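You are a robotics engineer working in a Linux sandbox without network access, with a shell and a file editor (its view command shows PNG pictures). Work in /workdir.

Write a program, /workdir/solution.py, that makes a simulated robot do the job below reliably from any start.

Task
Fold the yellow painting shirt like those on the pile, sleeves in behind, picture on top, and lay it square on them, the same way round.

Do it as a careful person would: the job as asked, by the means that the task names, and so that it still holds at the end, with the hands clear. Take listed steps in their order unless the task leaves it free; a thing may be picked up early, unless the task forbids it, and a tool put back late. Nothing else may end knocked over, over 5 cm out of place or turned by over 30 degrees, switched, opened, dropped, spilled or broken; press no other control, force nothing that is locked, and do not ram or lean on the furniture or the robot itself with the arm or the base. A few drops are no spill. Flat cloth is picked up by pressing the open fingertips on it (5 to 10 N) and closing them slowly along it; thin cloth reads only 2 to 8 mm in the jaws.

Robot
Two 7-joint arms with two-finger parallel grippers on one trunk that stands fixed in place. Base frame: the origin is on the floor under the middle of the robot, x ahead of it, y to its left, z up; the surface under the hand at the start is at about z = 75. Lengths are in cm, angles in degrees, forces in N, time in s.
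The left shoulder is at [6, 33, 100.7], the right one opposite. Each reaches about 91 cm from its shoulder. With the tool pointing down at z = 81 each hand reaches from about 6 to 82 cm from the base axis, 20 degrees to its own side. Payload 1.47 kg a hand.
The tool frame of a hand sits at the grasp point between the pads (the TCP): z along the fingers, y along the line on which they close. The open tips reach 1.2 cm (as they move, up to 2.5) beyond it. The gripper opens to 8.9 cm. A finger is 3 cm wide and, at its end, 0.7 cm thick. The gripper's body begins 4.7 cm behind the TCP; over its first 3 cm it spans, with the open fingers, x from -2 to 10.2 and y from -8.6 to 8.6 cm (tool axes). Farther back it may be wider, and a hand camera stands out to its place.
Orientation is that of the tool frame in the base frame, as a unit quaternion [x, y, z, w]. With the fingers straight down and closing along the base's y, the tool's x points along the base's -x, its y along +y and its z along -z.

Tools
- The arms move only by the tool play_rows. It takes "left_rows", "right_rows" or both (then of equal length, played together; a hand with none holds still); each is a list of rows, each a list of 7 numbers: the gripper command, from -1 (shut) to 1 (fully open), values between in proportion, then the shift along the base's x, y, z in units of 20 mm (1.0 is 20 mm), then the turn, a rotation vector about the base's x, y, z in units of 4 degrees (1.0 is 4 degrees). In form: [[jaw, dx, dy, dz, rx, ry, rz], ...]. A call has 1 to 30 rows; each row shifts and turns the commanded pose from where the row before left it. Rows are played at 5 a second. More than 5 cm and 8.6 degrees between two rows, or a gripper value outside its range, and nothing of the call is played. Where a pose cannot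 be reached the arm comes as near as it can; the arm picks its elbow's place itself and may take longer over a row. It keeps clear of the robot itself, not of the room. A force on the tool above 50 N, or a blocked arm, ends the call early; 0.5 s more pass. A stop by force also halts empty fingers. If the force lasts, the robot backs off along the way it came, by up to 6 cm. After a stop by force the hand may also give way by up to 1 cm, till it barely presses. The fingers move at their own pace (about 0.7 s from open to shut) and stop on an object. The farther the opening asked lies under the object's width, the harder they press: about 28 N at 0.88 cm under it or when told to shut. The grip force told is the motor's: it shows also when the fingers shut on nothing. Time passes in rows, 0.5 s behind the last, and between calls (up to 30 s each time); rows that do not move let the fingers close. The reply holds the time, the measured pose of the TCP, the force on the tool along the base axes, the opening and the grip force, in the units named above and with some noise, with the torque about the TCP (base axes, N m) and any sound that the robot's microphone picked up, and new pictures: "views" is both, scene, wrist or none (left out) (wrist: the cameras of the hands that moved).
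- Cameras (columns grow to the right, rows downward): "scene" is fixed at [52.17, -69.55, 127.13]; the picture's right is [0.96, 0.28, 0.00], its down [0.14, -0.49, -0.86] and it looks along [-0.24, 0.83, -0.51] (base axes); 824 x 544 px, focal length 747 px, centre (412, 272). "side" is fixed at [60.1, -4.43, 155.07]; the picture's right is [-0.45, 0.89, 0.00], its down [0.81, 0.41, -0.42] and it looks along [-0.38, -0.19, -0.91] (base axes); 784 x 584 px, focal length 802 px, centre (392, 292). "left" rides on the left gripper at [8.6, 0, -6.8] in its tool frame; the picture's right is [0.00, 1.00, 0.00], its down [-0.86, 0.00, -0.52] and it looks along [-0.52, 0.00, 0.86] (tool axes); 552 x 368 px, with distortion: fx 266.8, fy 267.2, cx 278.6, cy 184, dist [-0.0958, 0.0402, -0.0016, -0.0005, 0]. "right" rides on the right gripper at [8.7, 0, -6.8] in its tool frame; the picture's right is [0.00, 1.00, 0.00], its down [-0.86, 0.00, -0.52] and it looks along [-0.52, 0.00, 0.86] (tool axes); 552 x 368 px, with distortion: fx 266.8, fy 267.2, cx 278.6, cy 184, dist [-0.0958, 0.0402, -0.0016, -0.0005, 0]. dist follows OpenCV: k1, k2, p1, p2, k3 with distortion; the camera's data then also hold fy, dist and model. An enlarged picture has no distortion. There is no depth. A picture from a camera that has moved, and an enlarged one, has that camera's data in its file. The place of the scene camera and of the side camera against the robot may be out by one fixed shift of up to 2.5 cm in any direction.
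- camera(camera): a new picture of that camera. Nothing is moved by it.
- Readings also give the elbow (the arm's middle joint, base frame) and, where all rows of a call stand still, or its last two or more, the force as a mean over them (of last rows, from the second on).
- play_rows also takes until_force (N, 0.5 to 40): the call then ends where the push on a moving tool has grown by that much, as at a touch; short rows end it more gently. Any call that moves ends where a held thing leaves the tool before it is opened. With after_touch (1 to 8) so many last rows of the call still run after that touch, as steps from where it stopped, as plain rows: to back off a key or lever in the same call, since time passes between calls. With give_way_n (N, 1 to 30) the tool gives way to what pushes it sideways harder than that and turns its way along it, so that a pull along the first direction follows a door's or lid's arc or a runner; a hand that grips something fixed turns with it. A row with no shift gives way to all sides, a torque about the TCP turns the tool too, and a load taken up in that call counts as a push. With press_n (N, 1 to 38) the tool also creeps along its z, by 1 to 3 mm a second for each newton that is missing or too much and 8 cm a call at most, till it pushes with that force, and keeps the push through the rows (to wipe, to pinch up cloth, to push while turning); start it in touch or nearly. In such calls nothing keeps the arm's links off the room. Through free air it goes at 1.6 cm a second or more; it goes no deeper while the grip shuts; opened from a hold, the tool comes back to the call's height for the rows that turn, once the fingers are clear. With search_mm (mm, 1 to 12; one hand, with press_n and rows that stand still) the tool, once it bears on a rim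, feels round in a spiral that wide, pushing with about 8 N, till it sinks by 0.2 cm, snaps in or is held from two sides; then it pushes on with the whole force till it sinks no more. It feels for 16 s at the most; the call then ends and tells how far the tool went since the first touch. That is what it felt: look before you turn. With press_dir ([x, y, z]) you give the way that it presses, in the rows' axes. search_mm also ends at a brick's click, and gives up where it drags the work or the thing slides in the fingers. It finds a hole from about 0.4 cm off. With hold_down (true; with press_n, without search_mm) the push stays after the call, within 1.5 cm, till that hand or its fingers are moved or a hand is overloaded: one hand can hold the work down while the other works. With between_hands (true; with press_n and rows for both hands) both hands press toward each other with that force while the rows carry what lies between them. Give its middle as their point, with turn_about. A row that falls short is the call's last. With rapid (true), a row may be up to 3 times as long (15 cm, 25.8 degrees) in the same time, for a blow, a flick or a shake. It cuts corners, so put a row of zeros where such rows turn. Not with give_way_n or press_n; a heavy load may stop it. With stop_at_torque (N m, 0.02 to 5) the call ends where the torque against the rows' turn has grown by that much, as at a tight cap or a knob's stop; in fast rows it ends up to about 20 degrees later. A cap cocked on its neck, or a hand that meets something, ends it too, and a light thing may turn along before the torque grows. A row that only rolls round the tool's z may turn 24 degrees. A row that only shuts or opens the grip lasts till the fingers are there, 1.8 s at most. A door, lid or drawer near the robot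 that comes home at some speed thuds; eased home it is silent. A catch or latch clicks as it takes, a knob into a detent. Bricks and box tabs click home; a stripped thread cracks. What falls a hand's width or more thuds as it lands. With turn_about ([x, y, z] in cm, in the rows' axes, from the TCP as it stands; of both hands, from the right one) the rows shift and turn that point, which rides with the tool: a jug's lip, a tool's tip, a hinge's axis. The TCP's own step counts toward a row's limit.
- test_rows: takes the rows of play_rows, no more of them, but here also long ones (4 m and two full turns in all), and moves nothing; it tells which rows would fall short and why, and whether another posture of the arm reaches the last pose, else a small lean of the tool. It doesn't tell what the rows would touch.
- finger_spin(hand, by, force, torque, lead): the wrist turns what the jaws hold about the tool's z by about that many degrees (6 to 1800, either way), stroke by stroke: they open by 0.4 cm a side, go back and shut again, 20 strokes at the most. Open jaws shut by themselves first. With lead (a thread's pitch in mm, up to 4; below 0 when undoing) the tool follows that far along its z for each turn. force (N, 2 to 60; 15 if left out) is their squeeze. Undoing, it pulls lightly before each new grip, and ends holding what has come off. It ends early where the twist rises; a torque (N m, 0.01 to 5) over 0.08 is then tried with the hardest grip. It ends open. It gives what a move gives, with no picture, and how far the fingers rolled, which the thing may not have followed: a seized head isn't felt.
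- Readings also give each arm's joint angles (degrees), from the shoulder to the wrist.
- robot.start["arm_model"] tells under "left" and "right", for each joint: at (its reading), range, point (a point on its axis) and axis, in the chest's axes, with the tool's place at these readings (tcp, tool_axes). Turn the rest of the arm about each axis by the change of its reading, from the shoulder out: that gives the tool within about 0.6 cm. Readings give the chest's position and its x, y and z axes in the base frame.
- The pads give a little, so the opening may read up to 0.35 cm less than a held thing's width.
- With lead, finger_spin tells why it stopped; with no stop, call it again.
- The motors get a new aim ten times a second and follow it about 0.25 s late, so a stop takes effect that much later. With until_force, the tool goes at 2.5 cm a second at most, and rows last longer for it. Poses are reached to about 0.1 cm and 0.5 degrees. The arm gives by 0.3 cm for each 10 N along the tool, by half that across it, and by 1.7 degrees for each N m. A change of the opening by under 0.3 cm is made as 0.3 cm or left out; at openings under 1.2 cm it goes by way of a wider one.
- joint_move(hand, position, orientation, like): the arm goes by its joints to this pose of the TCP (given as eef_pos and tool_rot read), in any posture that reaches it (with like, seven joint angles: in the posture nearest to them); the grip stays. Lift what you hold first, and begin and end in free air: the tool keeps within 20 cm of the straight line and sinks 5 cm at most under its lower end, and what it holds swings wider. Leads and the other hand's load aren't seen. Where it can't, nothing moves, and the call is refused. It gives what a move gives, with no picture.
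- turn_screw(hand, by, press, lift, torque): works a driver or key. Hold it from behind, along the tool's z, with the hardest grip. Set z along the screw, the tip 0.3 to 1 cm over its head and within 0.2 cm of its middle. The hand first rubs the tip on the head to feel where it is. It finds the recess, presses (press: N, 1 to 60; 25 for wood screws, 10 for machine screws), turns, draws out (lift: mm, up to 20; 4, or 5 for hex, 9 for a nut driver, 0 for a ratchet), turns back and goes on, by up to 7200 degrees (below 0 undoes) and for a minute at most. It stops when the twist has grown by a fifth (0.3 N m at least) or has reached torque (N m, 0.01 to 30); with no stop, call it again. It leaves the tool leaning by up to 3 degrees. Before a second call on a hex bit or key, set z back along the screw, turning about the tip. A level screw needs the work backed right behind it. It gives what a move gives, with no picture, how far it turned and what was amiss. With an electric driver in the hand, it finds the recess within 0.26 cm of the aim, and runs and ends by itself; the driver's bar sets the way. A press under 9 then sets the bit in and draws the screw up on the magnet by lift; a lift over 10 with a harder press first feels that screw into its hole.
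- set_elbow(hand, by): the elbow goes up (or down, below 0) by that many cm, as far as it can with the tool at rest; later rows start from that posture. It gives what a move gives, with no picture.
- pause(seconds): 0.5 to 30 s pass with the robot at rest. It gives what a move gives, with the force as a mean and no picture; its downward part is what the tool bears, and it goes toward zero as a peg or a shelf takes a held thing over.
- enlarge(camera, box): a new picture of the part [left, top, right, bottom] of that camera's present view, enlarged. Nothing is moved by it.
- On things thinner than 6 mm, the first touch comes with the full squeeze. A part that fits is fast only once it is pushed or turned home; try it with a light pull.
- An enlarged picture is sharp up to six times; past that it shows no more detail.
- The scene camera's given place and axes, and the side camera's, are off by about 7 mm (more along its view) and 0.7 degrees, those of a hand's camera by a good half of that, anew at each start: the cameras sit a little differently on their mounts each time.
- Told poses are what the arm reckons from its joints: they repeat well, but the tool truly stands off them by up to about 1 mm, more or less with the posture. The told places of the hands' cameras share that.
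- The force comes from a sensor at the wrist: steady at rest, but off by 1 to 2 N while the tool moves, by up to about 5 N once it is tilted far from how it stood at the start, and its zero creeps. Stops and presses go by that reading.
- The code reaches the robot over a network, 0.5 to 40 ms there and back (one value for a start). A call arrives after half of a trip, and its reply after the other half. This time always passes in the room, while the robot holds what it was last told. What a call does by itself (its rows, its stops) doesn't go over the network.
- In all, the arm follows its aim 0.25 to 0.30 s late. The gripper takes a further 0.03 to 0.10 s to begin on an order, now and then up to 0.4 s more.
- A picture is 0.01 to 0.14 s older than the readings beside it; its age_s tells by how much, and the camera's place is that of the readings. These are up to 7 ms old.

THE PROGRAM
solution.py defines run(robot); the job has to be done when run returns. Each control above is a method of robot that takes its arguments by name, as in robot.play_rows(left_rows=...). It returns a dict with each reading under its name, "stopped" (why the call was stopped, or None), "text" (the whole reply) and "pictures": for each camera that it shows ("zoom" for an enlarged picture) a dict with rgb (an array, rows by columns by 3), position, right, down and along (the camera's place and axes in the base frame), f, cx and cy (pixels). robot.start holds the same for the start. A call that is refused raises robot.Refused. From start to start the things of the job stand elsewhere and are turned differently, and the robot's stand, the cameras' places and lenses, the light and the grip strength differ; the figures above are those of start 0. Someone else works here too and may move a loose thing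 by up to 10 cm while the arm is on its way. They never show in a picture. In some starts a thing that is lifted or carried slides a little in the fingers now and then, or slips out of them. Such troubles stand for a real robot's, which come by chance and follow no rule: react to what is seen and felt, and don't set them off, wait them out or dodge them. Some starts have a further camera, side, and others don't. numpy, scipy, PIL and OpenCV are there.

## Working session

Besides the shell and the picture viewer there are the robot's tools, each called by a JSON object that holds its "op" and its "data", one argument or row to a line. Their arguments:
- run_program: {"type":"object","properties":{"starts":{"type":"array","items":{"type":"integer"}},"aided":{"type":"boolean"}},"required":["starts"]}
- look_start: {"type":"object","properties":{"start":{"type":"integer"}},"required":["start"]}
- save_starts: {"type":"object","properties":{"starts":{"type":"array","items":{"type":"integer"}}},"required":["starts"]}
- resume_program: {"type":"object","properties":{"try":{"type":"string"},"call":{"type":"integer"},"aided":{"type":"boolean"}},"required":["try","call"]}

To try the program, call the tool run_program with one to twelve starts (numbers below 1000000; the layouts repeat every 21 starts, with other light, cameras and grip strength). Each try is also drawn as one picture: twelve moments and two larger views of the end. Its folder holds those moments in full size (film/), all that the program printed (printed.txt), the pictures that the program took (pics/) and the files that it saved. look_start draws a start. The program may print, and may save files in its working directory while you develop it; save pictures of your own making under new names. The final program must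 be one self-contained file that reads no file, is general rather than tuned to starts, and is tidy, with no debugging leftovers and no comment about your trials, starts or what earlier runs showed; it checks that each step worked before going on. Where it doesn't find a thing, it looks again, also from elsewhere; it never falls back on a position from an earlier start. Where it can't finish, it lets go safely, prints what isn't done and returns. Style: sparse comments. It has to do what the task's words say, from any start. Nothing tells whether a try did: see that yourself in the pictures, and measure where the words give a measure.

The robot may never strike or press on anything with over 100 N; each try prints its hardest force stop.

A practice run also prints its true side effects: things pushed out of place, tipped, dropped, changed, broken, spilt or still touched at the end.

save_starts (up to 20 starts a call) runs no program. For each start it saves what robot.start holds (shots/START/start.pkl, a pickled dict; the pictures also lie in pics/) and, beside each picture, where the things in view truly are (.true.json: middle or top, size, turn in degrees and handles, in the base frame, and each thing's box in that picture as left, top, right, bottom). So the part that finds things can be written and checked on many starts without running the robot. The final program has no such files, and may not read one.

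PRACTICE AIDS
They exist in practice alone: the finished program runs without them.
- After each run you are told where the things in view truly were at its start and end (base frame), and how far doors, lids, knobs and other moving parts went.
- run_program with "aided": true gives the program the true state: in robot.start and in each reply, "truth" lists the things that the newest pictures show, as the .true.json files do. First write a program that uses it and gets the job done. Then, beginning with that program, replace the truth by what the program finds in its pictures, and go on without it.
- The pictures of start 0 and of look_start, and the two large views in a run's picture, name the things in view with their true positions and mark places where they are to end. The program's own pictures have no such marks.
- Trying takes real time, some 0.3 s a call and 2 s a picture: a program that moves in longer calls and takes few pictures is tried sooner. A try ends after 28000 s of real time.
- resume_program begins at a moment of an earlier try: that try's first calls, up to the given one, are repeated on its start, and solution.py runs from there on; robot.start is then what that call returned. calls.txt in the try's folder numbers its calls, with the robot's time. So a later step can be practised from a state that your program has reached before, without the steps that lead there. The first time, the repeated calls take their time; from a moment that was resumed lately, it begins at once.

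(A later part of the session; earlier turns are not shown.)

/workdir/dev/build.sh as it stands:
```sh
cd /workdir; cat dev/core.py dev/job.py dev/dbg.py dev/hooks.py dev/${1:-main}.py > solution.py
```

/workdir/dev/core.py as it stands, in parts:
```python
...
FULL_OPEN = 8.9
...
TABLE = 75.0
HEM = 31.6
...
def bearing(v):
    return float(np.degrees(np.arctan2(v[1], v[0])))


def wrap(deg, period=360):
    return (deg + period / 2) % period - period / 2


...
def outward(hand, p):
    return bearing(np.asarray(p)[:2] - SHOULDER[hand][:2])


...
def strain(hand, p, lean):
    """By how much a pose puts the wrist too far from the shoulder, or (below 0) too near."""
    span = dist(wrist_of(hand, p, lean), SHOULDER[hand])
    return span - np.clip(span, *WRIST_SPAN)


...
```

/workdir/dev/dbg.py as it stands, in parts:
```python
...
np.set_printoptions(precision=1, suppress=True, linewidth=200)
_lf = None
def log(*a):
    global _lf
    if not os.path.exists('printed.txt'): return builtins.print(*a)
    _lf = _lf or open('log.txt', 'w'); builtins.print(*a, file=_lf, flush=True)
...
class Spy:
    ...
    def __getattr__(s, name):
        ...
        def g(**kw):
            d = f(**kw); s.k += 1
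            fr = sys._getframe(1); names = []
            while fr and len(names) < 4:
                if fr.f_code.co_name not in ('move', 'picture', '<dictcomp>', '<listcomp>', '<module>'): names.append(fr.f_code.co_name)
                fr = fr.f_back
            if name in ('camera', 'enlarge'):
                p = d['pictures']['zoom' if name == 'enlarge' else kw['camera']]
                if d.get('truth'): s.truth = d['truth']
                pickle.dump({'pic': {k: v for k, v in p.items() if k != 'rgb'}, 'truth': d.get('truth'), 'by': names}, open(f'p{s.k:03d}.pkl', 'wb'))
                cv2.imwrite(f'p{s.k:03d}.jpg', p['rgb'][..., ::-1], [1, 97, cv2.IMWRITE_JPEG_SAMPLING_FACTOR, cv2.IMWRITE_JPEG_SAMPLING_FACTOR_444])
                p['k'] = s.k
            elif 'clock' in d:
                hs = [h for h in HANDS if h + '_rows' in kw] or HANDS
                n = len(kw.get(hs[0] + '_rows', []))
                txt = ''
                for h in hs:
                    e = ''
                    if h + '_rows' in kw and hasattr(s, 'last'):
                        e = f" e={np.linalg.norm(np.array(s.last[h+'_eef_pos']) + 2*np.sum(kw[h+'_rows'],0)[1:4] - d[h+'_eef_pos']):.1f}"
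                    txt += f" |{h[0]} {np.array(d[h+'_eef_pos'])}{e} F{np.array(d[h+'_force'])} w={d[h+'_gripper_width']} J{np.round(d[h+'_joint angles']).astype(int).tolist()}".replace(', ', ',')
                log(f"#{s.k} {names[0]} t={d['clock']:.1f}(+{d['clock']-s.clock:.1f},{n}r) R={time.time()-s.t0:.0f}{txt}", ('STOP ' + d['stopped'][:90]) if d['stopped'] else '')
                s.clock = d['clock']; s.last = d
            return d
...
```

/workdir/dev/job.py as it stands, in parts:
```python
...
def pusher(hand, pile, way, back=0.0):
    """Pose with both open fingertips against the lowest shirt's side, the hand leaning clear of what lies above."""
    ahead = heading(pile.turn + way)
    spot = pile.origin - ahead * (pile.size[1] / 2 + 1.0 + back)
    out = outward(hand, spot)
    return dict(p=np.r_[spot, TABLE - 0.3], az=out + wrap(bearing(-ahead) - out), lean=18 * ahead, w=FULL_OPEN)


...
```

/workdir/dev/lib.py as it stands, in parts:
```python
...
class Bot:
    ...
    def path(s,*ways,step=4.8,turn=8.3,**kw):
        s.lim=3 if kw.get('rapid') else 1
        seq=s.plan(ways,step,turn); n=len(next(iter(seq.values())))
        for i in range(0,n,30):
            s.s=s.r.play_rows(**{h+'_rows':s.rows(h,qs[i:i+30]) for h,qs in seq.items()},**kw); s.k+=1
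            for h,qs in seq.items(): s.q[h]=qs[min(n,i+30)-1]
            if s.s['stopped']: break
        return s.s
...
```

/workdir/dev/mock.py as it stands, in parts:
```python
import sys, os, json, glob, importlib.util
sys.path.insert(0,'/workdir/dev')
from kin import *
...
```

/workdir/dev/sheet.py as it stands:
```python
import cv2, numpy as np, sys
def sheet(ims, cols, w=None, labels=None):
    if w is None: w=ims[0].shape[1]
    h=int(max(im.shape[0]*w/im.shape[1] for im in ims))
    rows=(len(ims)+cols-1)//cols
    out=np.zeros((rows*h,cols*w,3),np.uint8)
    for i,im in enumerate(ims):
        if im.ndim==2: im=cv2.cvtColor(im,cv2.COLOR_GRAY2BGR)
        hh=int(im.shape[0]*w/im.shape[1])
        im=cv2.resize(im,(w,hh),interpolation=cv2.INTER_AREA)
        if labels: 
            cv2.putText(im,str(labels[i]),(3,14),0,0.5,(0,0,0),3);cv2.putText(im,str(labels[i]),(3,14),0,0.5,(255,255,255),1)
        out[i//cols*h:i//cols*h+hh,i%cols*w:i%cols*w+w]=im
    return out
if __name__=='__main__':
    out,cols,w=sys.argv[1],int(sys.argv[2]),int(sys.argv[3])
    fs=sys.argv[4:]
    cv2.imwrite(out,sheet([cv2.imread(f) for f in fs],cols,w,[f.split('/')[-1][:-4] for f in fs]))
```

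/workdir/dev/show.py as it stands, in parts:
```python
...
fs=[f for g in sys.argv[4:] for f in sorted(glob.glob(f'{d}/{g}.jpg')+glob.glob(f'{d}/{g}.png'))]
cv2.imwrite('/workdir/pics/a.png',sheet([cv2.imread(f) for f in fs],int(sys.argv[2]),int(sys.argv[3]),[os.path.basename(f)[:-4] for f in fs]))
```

```bash
cd /workdir; python3 - <<'E'
s=open('dev/job.py').read()
s=s.replace("""    spot = pile.origin - ahead * (pile.size[1] / 2 + 1.0 + back)
    out = outward(hand, spot)
    return dict(p=np.r_[spot, TABLE - 0.3], az=out + wrap(bearing(-ahead) - out), lean=18 * ahead, w=FULL_OPEN)
""","""    p = np.r_[pile.origin - ahead * (pile.size[1] / 2 + 1.0 + back), TABLE - 0.3]
    out = outward(hand, p)
    lean = next((size for size in range(18, 0, -1) if strain(hand, p, size * ahead) <= 0), 0)
    return dict(p=p, az=out + wrap(bearing(-ahead) - out), lean=lean * ahead, w=FULL_OPEN)
""")
open('dev/job.py','w').write(s)
s=open('dev/dbg.py').read()
s=s.replace("""            d = f(**kw); s.k += 1
""","""            if s.clock > s.start['clock'] + CAP: raise RuntimeError('time cap')
            d = f(**kw); s.k += 1
""").replace("_lf = None\n","_lf = None\nCAP = 330\n",1)
open('dev/dbg.py','w').write(s)
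E
sh dev/build.sh;  python3 dev/mock2.py 12 16 6 2>&1 | grep -E "=====|!!|>> push|>> transfer|Trace|Error|Not done|EXC|<< table| push t=" | cut -c1-170
```

```text
===== 12
<< table (36.0,88.4,11.0)
>> push call 91 ((90,24,20))
#93 push t=154.1(+1.1,3r) R=3 |r [ 62.6 -76.9  83.1] e=0.0 F[0 0 0] w=8.9 J[-35,52,-5,65,4,54,39] 
#94 push t=156.0(+1.9,7r) R=3 |r [ 62.6 -76.9  77.1] e=0.0 F[0 0 0] w=8.9 J[-37,56,-2,67,2,48,40] 
#95 push t=161.1(+5.1,23r) R=3 |r [ 59.2 -53.8  91. ] e=0.0 F[0 0 0] w=8.9 J[-30,35,6,76,7,84,33] 
>> transfer call 99 (F([ 60.  -15.3],0,[21.2 18.4]),F([ 51.8 -41.6],31,[23. 19.]),79.2)
>> push call 108 ((-90,24,-20),2.0)
#110 push t=186.1(+1.1,3r) R=4 |r [ 44.6 -29.8  83. ] e=0.0 F[0 0 0] w=8.9 J[4,-4,6,149,-32,33,-84] 
#111 push t=188.0(+1.9,7r) R=4 |r [ 44.6 -29.8  77. ] e=0.0 F[0 0 0] w=8.9 J[6,7,2,149,-45,24,-72] 
#112 push t=193.1(+5.1,23r) R=4 |r [ 57.7 -50.4  91. ] e=0.0 F[0 0 0] w=8.9 J[-2,13,-12,114,-19,47,-103] 
===== 16
<< table (35.0,88.6,11.0)
>> transfer call 89 (F([ 60.1 -15.3],0,[21.4 18.4]),F([50. -2.],0,[21.4 18.4]),75.0)
>> push call 96 ((90,41,60))
#98 push t=169.5(+1.1,3r) R=3 |r [ 60.4 -75.6  83.1] e=0.0 F[0 0 0] w=8.9 J[-39,51,-2,65,11,61,71] 
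#99 push t=171.4(+1.9,7r) R=3 |r [ 60.4 -75.6  77.1] e=0.0 F[0 0 0] w=8.9 J[-42,55,2,67,8,55,72] 
#100 push t=177.9(+6.5,30r) R=3 |r [ 72.1 -36.   84.1] e=0.0 F[0 0 0] w=8.9 J[-10,54,8,57,5,76,50] 
#101 push t=178.8(+0.9,2r) R=3 |r [ 72.  -36.   91.1] e=0.0 F[0 0 0] w=8.9 J[-10,49,7,55,6,82,50] 
>> transfer call 105 (F([50. -2.],0,[21.2 18.4]),F([ 64.5 -24.2],33,[22.9 19.2]),79.2)
>> push call 114 ((-90,41,-60),2.0)
#116 push t=204.4(+1.1,3r) R=3 |r [ 56.7 -12.7  83. ] e=0.0 F[0 0 0] w=8.9 J[28,23,-1,111,-25,46,-79] 
#117 push t=206.3(+1.9,7r) R=3 |r [ 56.7 -12.8  77. ] e=0.0 F[0 0 0] w=8.9 J[33,30,-7,112,-24,38,-77] 
#118 push t=212.8(+6.5,30r) R=3 |r [ 72.8 -51.3  84.1] e=0.0 F[0 0 0] w=8.9 J[-10,54,-6,57,-3,69,-76] 
#119 push t=213.7(+0.9,2r) R=3 |r [ 72.7 -51.3  91.1] e=0.0 F[0 0 0] w=8.9 J[-10,49,-5,55,-4,74,-76] 
===== 6
<< table (30.0,87.2,26.0)
>> push call 81 ((90,21,32))
#83 push t=135.1(+1.1,3r) R=2 |r [ 56.5 -62.7  83. ] e=0.0 F[0 0 0] w=8.9 J[-36,37,-1,88,18,65,54] 
#84 push t=137.0(+1.9,7r) R=2 |r [ 56.5 -62.7  77. ] e=0.0 F[0 0 0] w=8.9 J[-39,42,4,89,16,57,54] 
#85 push t=141.7(+4.7,21r) R=3 |r [ 62.1 -41.2  91. ] e=0.0 F[0 0 0] w=8.9 J[-21,30,10,85,10,76,52] 
>> transfer call 89 (F([59.9  0.1],0,[21.2 18.4]),F([ 56.7 -28.1],22,[23.  19.1]),79.2)
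>> push call 98 ((-90,21,-32),2.0)
#100 push t=167.1(+1.1,3r) R=3 |r [ 51.5 -15.2  83. ] e=0.0 F[0 0 0] w=8.9 J[27,16,1,121,-25,47,-66] 
#101 push t=169.0(+1.9,7r) R=3 |r [ 51.5 -15.2  77. ] e=0.0 F[0 0 0] w=8.9 J[32,24,-5,122,-26,39,-64] 
#102 push t=173.7(+4.7,21r) R=3 |r [ 61.2 -35.   91. ] e=0.0 F[0 0 0] w=8.9 J[15,22,-12,98,-14,65,-70] 
```

{"op": "run_program", "data": {
  "starts": [0,1,2,3,4,6,8,10,12,14,16,20],
  "aided": true
}}

```text
start 0: the program ran to its end; ended at 242 s after 117 calls; force stops 0; side effects: smock pile was pushed out of place; picture: runs/021_start0/film.png
truly, at the start (base frame, cm): yellow painting shirt middle [46.1, -20.8, 77.6], its own corners (two of the hem, then the upper outer ends) [[47.7, -21.8, 75.1], [45.5, -15.5, 75.1], [44.0, -11.5, 75.5], [51.2, -29.3, 75.1]], the middle of its top edge [48.2, -9.5, 75.1], 24% lying open; folded painting shirt middle [36.0, -58.2, 78.1], turned -95.0 degrees; folded painting shirt middle [37.0, -58.3, 76.0], turned -98.0 degrees
truly, at the end (base frame, cm): yellow painting shirt middle [35.1, -41.6, 80.6], its own corners (two of the hem, then the upper outer ends) [[44.4, -38.6, 80.5], [45.5, -43.8, 79.8], [36.2, -36.4, 81.3], [34.8, -40.7, 79.6]], the middle of its top edge [45.2, -39.2, 80.4], 26% lying open; folded painting shirt middle [35.2, -41.5, 78.1], turned -80.0 degrees; folded painting shirt middle [36.4, -40.7, 76.0], turned -82.0 degrees

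start 1: the program ran to its end; ended at 332 s after 150 calls; force stops 0; side effects: smock is still touched; picture: runs/021_start1/film.png
truly, at the start (base frame, cm): yellow painting shirt middle [50.0, -8.1, 77.6], its own corners (two of the hem, then the upper outer ends) [[51.8, -8.5, 75.1], [47.6, -3.3, 75.1], [44.9, 0.0, 75.5], [57.5, -14.4, 75.1]], the middle of its top edge [48.3, 3.3, 75.1], 24% lying open; folded painting shirt middle [37.6, -41.8, 78.1], turned -69.0 degrees; folded painting shirt middle [38.4, -40.9, 76.0], turned -72.0 degrees
truly, at the end (base frame, cm): yellow painting shirt middle [28.0, -1.9, 109.0], its own corners (two of the hem, then the upper outer ends) [[26.3, -7.9, 98.7], [25.8, -20.3, 120.9], [30.7, -12.4, 92.0], [25.4, 18.3, 120.5]], the middle of its top edge [31.8, 10.3, 100.8], 25% lying open
EXC RuntimeError('time cap')

start 2: the program ran to its end; ended at 333 s after 146 calls; force stops 0; side effects: smock is still touched; picture: runs/021_start2/film.png
truly, at the start (base frame, cm): yellow painting shirt middle [65.3, -19.6, 77.6], its own corners (two of the hem, then the upper outer ends) [[66.7, -20.9, 75.1], [65.4, -14.3, 75.1], [64.6, -10.2, 75.5], [69.0, -28.8, 75.1]], the middle of its top edge [69.1, -8.8, 75.1], 24% lying open; folded painting shirt middle [53.4, -51.9, 78.1], turned -82.0 degrees; folded painting shirt middle [54.5, -50.9, 76.0], turned -85.0 degrees
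truly, at the end (base frame, cm): yellow painting shirt middle [31.6, -13.4, 109.5], its own corners (two of the hem, then the upper outer ends) [[35.5, 1.6, 97.6], [33.2, 4.0, 120.7], [27.8, -17.0, 106.3], [35.5, -28.2, 92.5]], the middle of its top edge [34.5, -30.2, 118.6], 19% lying open
EXC RuntimeError('time cap')

start 3: the program ran to its end; ended at 331 s after 149 calls; force stops 0; side effects: smock pile was pushed out of place; picture: runs/021_start3/film.png
truly, at the start (base frame, cm): yellow painting shirt middle [62.6, 30.9, 77.6], its own corners (two of the hem, then the upper outer ends) [[64.4, 30.5, 75.1], [60.1, 35.6, 75.1], [57.4, 38.8, 75.5], [70.3, 24.7, 75.1]], the middle of its top edge [60.6, 42.2, 75.1], 24% lying open; folded painting shirt middle [69.0, -5.6, 78.1], turned -56.0 degrees; folded painting shirt middle [69.5, -5.0, 76.0], turned -59.0 degrees
truly, at the end (base frame, cm): yellow painting shirt middle [61.2, 12.7, 76.7], its own corners (two of the hem, then the upper outer ends) [[71.1, 24.0, 76.0], [71.6, 10.9, 76.2], [60.4, 8.4, 76.3], [55.6, 11.7, 75.5]], the middle of its top edge [70.0, 15.0, 76.5], 25% lying open; folded painting shirt middle [71.2, -10.2, 78.1], turned -60.0 degrees; folded painting shirt middle [72.5, -10.2, 76.0], turned -62.0 degrees
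EXC RuntimeError('time cap')

start 4: the program ran to its end; ended at 332 s after 151 calls; force stops 0; side effects: smock is still touched; picture: runs/021_start4/film.png
truly, at the start (base frame, cm): yellow painting shirt middle [57.9, -21.3, 77.6], its own corners (two of the hem, then the upper outer ends) [[59.5, -22.3, 75.1], [57.3, -16.0, 75.1], [55.8, -12.0, 75.5], [63.0, -29.8, 75.1]], the middle of its top edge [60.1, -10.0, 75.1], 24% lying open; folded painting shirt middle [46.8, -56.5, 78.1], turned -83.0 degrees; folded painting shirt middle [48.0, -55.6, 76.0], turned -86.0 degrees
truly, at the end (base frame, cm): yellow painting shirt middle [53.9, -4.4, 75.8], its own corners (two of the hem, then the upper outer ends) [[73.5, 8.2, 75.1], [75.7, -16.7, 76.3], [46.4, -23.1, 75.1], [47.8, 12.2, 75.1]], the middle of its top edge [34.8, -4.3, 76.8], 83% lying open
EXC RuntimeError('time cap')

start 6: the program ran to its end; ended at 330 s after 151 calls; force stops 1, the hardest at 55 N; side effects: none; picture: runs/021_start6/film.png
truly, at the start (base frame, cm): yellow painting shirt middle [59.6, -7.1, 77.6], its own corners (two of the hem, then the upper outer ends) [[61.5, -7.5, 75.1], [57.3, -2.2, 75.1], [54.7, 1.1, 75.5], [67.1, -13.5, 75.1]], the middle of its top edge [58.1, 4.3, 75.1], 24% lying open; folded painting shirt middle [59.0, -48.6, 78.1], turned -100.0 degrees; folded painting shirt middle [59.9, -48.9, 76.0], turned -103.0 degrees
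truly, at the end (base frame, cm): yellow painting shirt middle [59.6, -4.0, 76.3], its own corners (two of the hem, then the upper outer ends) [[73.7, 13.6, 76.8], [53.6, -7.8, 77.1], [70.2, -25.0, 76.4], [44.5, 8.3, 75.3]], the middle of its top edge [53.6, -15.7, 75.2], 43% lying open; folded painting shirt middle [59.0, -48.6, 78.1], turned -100.0 degrees; folded painting shirt middle [59.9, -48.9, 76.0], turned -103.0 degrees
EXC RuntimeError('time cap')

start 8: the program ran to its end; ended at 333 s after 145 calls; force stops 0; side effects: smock is still touched; picture: runs/021_start8/film.png
truly, at the start (base frame, cm): yellow painting shirt middle [38.5, -8.7, 77.6], its own corners (two of the hem, then the upper outer ends) [[39.9, -10.1, 75.1], [39.1, -3.4, 75.1], [38.5, 0.8, 75.5], [41.7, -18.1, 75.1]], the middle of its top edge [43.1, 1.8, 75.1], 24% lying open; folded painting shirt middle [48.8, -54.3, 78.1], turned -96.0 degrees; folded painting shirt middle [49.8, -54.6, 76.0], turned -99.0 degrees
truly, at the end (base frame, cm): yellow painting shirt middle [22.1, 2.1, 106.4], its own corners (two of the hem, then the upper outer ends) [[25.3, 12.0, 120.9], [24.2, -13.1, 121.8], [20.6, -15.2, 89.8], [26.9, 15.2, 100.1]], the middle of its top edge [21.1, 7.3, 88.8], 17% lying open
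EXC RuntimeError('time cap')

start 10: the program ran to its end; ended at 332 s after 153 calls; force stops 0; side effects: smock pile was pushed out of place; picture: runs/021_start10/film.png
truly, at the start (base frame, cm): yellow painting shirt middle [62.5, 28.9, 77.6], its own corners (two of the hem, then the upper outer ends) [[64.1, 27.9, 75.1], [61.8, 34.2, 75.1], [60.3, 38.2, 75.5], [67.7, 20.5, 75.1]], the middle of its top edge [64.5, 40.2, 75.1], 24% lying open; folded painting shirt middle [53.3, -13.2, 78.1], turned -114.0 degrees; folded painting shirt middle [54.2, -12.8, 76.0], turned -117.0 degrees
truly, at the end (base frame, cm): yellow painting shirt middle [57.0, 13.2, 75.8], its own corners (two of the hem, then the upper outer ends) [[78.9, 24.9, 75.9], [78.9, 2.8, 75.2], [48.6, 0.7, 75.6], [45.6, 29.5, 75.2]], the middle of its top edge [40.2, 13.4, 75.2], 79% lying open; folded painting shirt middle [50.5, -25.8, 76.0], turned -102.0 degrees; folded painting shirt middle [49.5, -25.4, 78.1], turned -100.0 degrees
EXC RuntimeError('time cap')

start 12: the program ran to its end; ended at 330 s after 144 calls; force stops 0; side effects: smock is still touched; picture: runs/021_start12/film.png
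truly, at the start (base frame, cm): yellow painting shirt middle [60.1, -31.1, 77.6], its own corners (two of the hem, then the upper outer ends) [[61.7, -32.2, 75.1], [59.8, -25.8, 75.1], [58.5, -21.7, 75.5], [64.7, -39.9, 75.1]], the middle of its top edge [62.9, -19.9, 75.1], 24% lying open
truly, at the end (base frame, cm): yellow painting shirt middle [55.1, -14.8, 75.6], its own corners (two of the hem, then the upper outer ends) [[50.3, 9.7, 75.3], [74.9, 1.3, 75.1], [74.8, -25.6, 75.8], [29.2, -18.1, 75.9]], the middle of its top edge [48.9, -25.8, 76.2], 81% lying open; folded painting shirt middle [61.5, -62.5, 76.0], turned -82.0 degrees; folded painting shirt middle [60.4, -63.7, 78.1], turned -79.0 degrees
EXC RuntimeError('time cap')

start 14: the program ran to its end; ended at 195 s after 95 calls; force stops 0; side effects: none; picture: runs/021_start14/film.png
truly, at the start (base frame, cm): yellow painting shirt middle [62.7, -1.0, 77.6], its own corners (two of the hem, then the upper outer ends) [[64.2, -2.1, 75.1], [62.5, 4.3, 75.1], [61.3, 8.4, 75.5], [67.1, -9.9, 75.1]], the middle of its top edge [65.7, 10.1, 75.1], 24% lying open; folded painting shirt middle [63.0, -31.0, 78.1], turned -73.0 degrees; folded painting shirt middle [63.9, -29.9, 76.0], turned -75.0 degrees
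truly, at the end (base frame, cm): yellow painting shirt middle [62.8, -1.7, 76.0], its own corners (two of the hem, then the upper outer ends) [[83.2, 5.9, 75.6], [81.6, -3.4, 77.8], [53.5, -1.0, 75.7], [52.1, -6.2, 77.6]], the middle of its top edge [43.5, -0.7, 75.2], 45% lying open; folded painting shirt middle [62.9, -30.8, 78.1], turned -70.0 degrees
Not done: the fingers did not catch the cloth

start 16: the program ran to its end; ended at 333 s after 154 calls; force stops 0; side effects: smock pile was pushed out of place; picture: runs/021_start16/film.png
truly, at the start (base frame, cm): yellow painting shirt middle [67.2, -29.5, 77.6], its own corners (two of the hem, then the upper outer ends) [[69.0, -30.0, 75.1], [65.0, -24.6, 75.1], [62.5, -21.2, 75.5], [74.5, -36.1, 75.1]], the middle of its top edge [66.0, -18.1, 75.1], 24% lying open; folded painting shirt middle [67.0, -63.3, 78.1], turned -116.0 degrees; folded painting shirt middle [67.9, -62.9, 76.0], turned -119.0 degrees
truly, at the end (base frame, cm): yellow painting shirt middle [66.6, -61.4, 80.4], its own corners (two of the hem, then the upper outer ends) [[78.8, -62.6, 80.7], [73.6, -69.1, 80.3], [74.0, -61.5, 80.8], [63.7, -58.1, 79.9]], the middle of its top edge [76.1, -64.7, 80.1], 27% lying open; folded painting shirt middle [70.4, -55.2, 76.0], turned -103.0 degrees; folded painting shirt middle [67.8, -60.2, 78.1], turned -112.0 degrees
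EXC RuntimeError('time cap')

start 20: the program ran to its end; ended at 236 s after 115 calls; force stops 0; side effects: none; picture: runs/021_start20/film.png
truly, at the start (base frame, cm): yellow painting shirt middle [45.9, 4.6, 77.6], its own corners (two of the hem, then the upper outer ends) [[47.5, 3.6, 75.1], [45.3, 9.9, 75.1], [44.0, 13.9, 75.5], [50.8, -4.0, 75.1]], the middle of its top edge [48.3, 15.8, 75.1], 24% lying open; folded painting shirt middle [46.5, -22.1, 78.1], turned -59.0 degrees; folded painting shirt middle [47.0, -21.6, 76.0], turned -61.0 degrees
truly, at the end (base frame, cm): yellow painting shirt middle [47.9, -22.6, 80.5], its own corners (two of the hem, then the upper outer ends) [[55.7, -12.1, 78.5], [54.7, -17.9, 80.3], [51.1, -18.7, 80.0], [42.5, -20.6, 80.1]], the middle of its top edge [55.9, -17.1, 80.2], 29% lying open; folded painting shirt middle [47.2, -23.0, 78.1], turned -56.0 degrees; folded painting shirt middle [47.7, -22.6, 76.0], turned -58.0 degrees
```

```bash
cd /workdir; for s in 0 1 2 3 4 6 8 10 12 14 16 20; do echo "== $s: $(grep -E '^>> (hang_out|turn_over|lay_by|let_go|fold_sides|fold_collar|transfer|push)|^!!|^HEM' runs/021_start$s/log.txt | awk '/^HEM/{for(i=1;i<=NF;i++) if($i=="area") printf "[%s,%s,%s] ",$(i-1),$(i+3),substr($(i+5),1,1); next} /^!!/{printf "!%s ", $NF; next} {printf "%s ", $2}')"; done
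```

```text
== 0: [3.96,0,F] hang_out [0.75,26,F] lay_by_hem [0.51,63,F] lay_by_hem [0.35,34,F] lay_by_hem [0.36,0,T] fold_sides fold_collar_over push transfer push push push 
== 1: [3.95,0,F] hang_out [1.78,50,F] turn_over_tip [0.84,0,F] lay_by_hem [0.75,0,F] lay_by_hem [0.72,0,F] lay_by_hem [0.53,0,F] lay_by_hem [0.49,0,F] lay_by_hem [0.42,0,F] turn_over_tip [2.28,0,F] turn_over_tip [1.66,0,F] hang_out [1.38,0,F] turn_over_tip [1.46,54,F] turn_over_tip 
== 2: [4.02,0,F] hang_out [1.61,6,F] turn_over_tip [1.25,0,F] turn_over_tip [0.37,0,F] lay_by_hem [0.41,0,F] lay_by_hem [0.30,0,F] lay_by_hem [0.31,0,F] lay_by_hem [0.37,0,F] lay_by_hem [0.43,0,F] turn_over_tip [1.49,0,F] hang_out [1.80,0,F] turn_over_tip [1.20,58,F] turn_over_tip 
== 3: push [3.92,0,F] hang_out [1.95,2,F] turn_over_tip [1.38,0,F] turn_over_tip [2.11,0,F] turn_over_tip [2.40,0,F] hang_out [1.14,37,F] turn_over_tip [0.54,0,F] lay_by_hem [0.24,0,T] fold_sides fold_collar_over push 
== 4: [3.90,0,F] hang_out [1.26,0,F] turn_over_tip [0.48,59,F] lay_by_hem [0.27,57,F] lay_by_hem [0.66,0,F] lay_by_hem [0.73,0,F] lay_by_hem [0.71,0,F] lay_by_hem [0.73,0,F] turn_over_tip [1.32,56,F] turn_over_tip [0.76,0,F] hang_out [0.71,0,F] lay_by_hem [0.92,0,F] lay_by_hem 
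== 6: [3.92,0,F] hang_out [1.66,16,F] turn_over_tip [0.92,0,F] lay_by_hem [1.60,0,F] turn_over_tip [0.16,0,F] lay_by_hem [0.77,0,F] lay_by_hem [2.78,0,F] turn_over_tip !fingers let_go [2.73,10,F] hang_out [1.94,20,F] turn_over_tip [0.74,0,F] lay_by_hem [0.82,33,F] lay_by_hem [1.19,54,F] turn_over_tip 
== 8: [3.96,0,F] hang_out [2.62,0,F] turn_over_tip [1.76,0,F] turn_over_tip [0.85,0,F] lay_by_hem [0.79,0,F] lay_by_hem [1.17,40,F] turn_over_tip !fingers let_go [2.83,49,F] hang_out [2.10,27,F] turn_over_tip [0.99,0,F] lay_by_hem [1.17,0,F] turn_over_tip [0.48,0,F] lay_by_hem [0.79,51,F] lay_by_hem 
== 10: push [3.93,0,F] hang_out [1.47,16,F] turn_over_tip [1.22,0,F] turn_over_tip [0.85,42,F] lay_by_hem !fingers let_go [2.97,4,F] hang_out [2.10,16,F] turn_over_tip [1.13,0,F] turn_over_tip [1.01,11,F] lay_by_hem [1.08,0,F] lay_by_hem [0.86,0,F] lay_by_hem [0.58,0,F] lay_by_hem 
== 12: [3.99,0,F] hang_out [1.78,5,F] turn_over_tip [1.18,0,F] turn_over_tip [2.18,5,F] turn_over_tip [2.04,0,F] hang_out [1.96,0,F] turn_over_tip [1.66,45,F] turn_over_tip [2.46,1,F] turn_over_tip [0.97,0,F] lay_by_hem [1.02,0,F] lay_by_hem [0.88,0,F] lay_by_hem [0.78,0,F] lay_by_hem 
== 14: push [3.95,0,F] hang_out [1.78,42,F] turn_over_tip [0.16,0,T] lay_by_hem [0.37,0,T] fold_sides fold_collar_over !cloth let_go push 
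== 16: [3.92,0,F] hang_out [0.43,11,F] lay_by_hem [0.22,60,F] lay_by_hem [0.86,17,F] lay_by_hem [0.34,0,F] lay_by_hem [0.33,0,F] lay_by_hem [0.29,0,T] fold_sides fold_collar_over transfer push transfer push 
== 20: push [3.91,0,F] hang_out [1.92,37,F] turn_over_tip [0.36,0,F] lay_by_hem [0.30,0,T] fold_sides fold_collar_over push transfer push 
```

```bash
cd /workdir; cat > dev/seq.py <<'E'
import sys,glob,os; sys.path.insert(0,'/workdir/dev')
from sheet import *
# seq.py run cols width starts... : HEM looks only
run,cols,w=sys.argv[1],int(sys.argv[2]),int(sys.argv[3]); ims=[];L=[]
for s in sys.argv[4:]:
    s,_,rng=s.partition(':'); d=f'/workdir/runs/{run}_start{s}'; name=None; k=0; lo,hi=(map(int,rng.split('-')) if rng else (0,99))
    for l in open(d+'/log.txt'):
        if l.startswith('LOOK'): name=l.split()[1]
        if l.startswith('HEM'):
            t=l.split()
            if max(lo,1)<=k<=hi: ims.append(cv2.imread(f'{d}/{name}.jpg')); L.append(f"{s} {name[:14]} {t[t.index('area')-1]} {t[-1][0]}")
            k+=1
    while len(ims)%cols and not rng: ims.append(np.zeros((330,330,3),np.uint8)); L.append('')
cv2.imwrite('/workdir/pics/a.png',sheet(ims,cols,w,L))
E
python3 dev/seq.py 021 6 280 1 2
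```

```text
(no output)
```

View /workdir/pics/a.png

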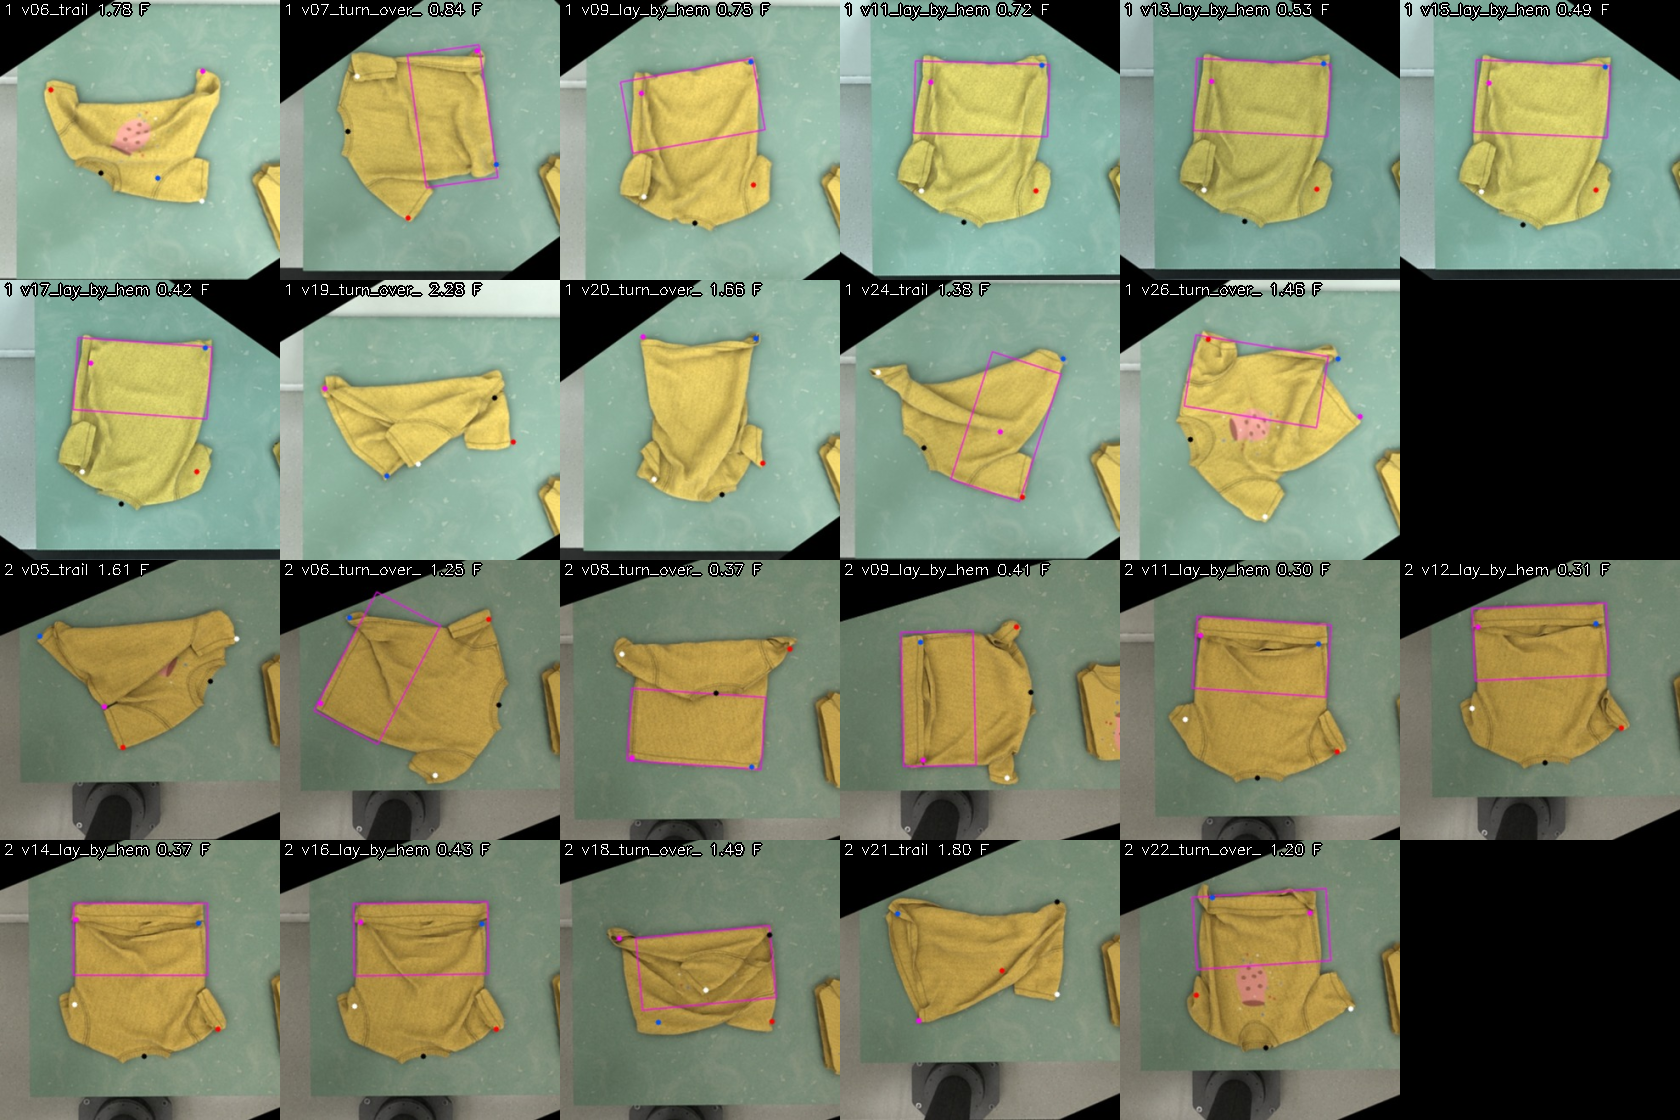

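```bash
cd /workdir; python3 dev/seq.py 021 6 280 4 8
```

```text
(no output)
```

View /workdir/pics/a.png

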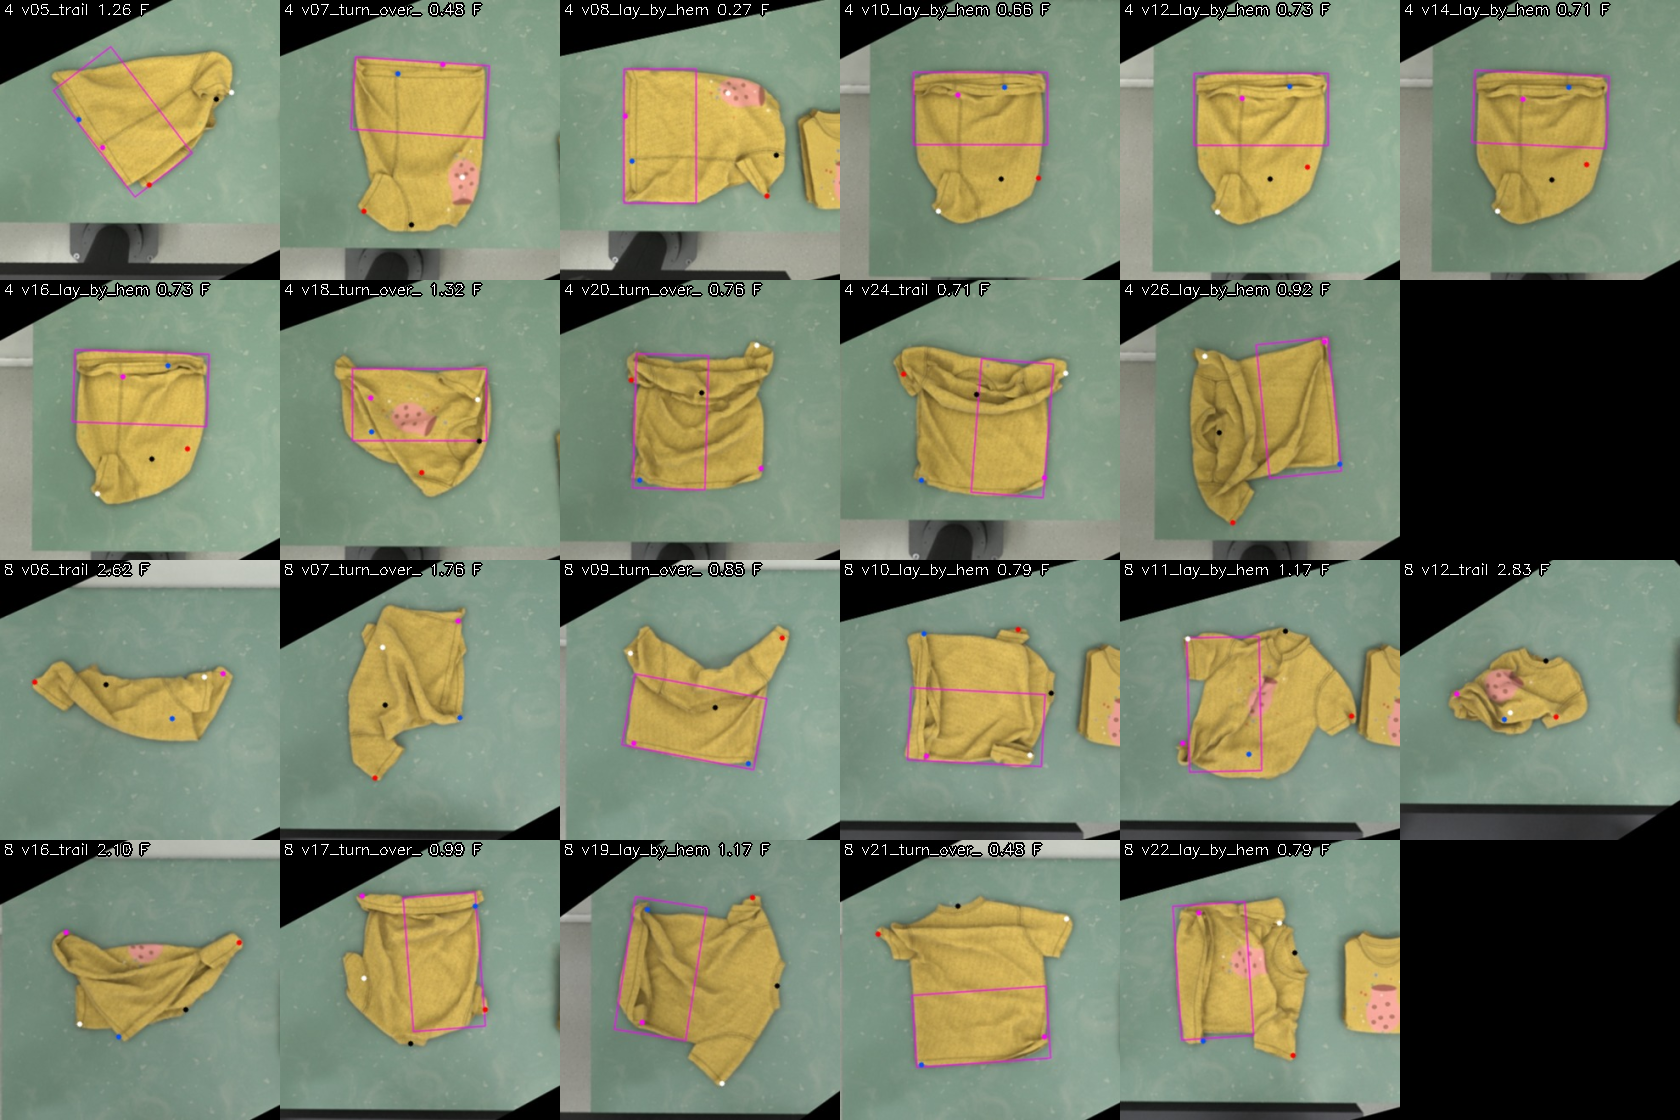

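```bash
cd /workdir; python3 dev/seq.py 021 6 280 0 16 20:0-9 14:0-9 3
```

```text
(no output)
```

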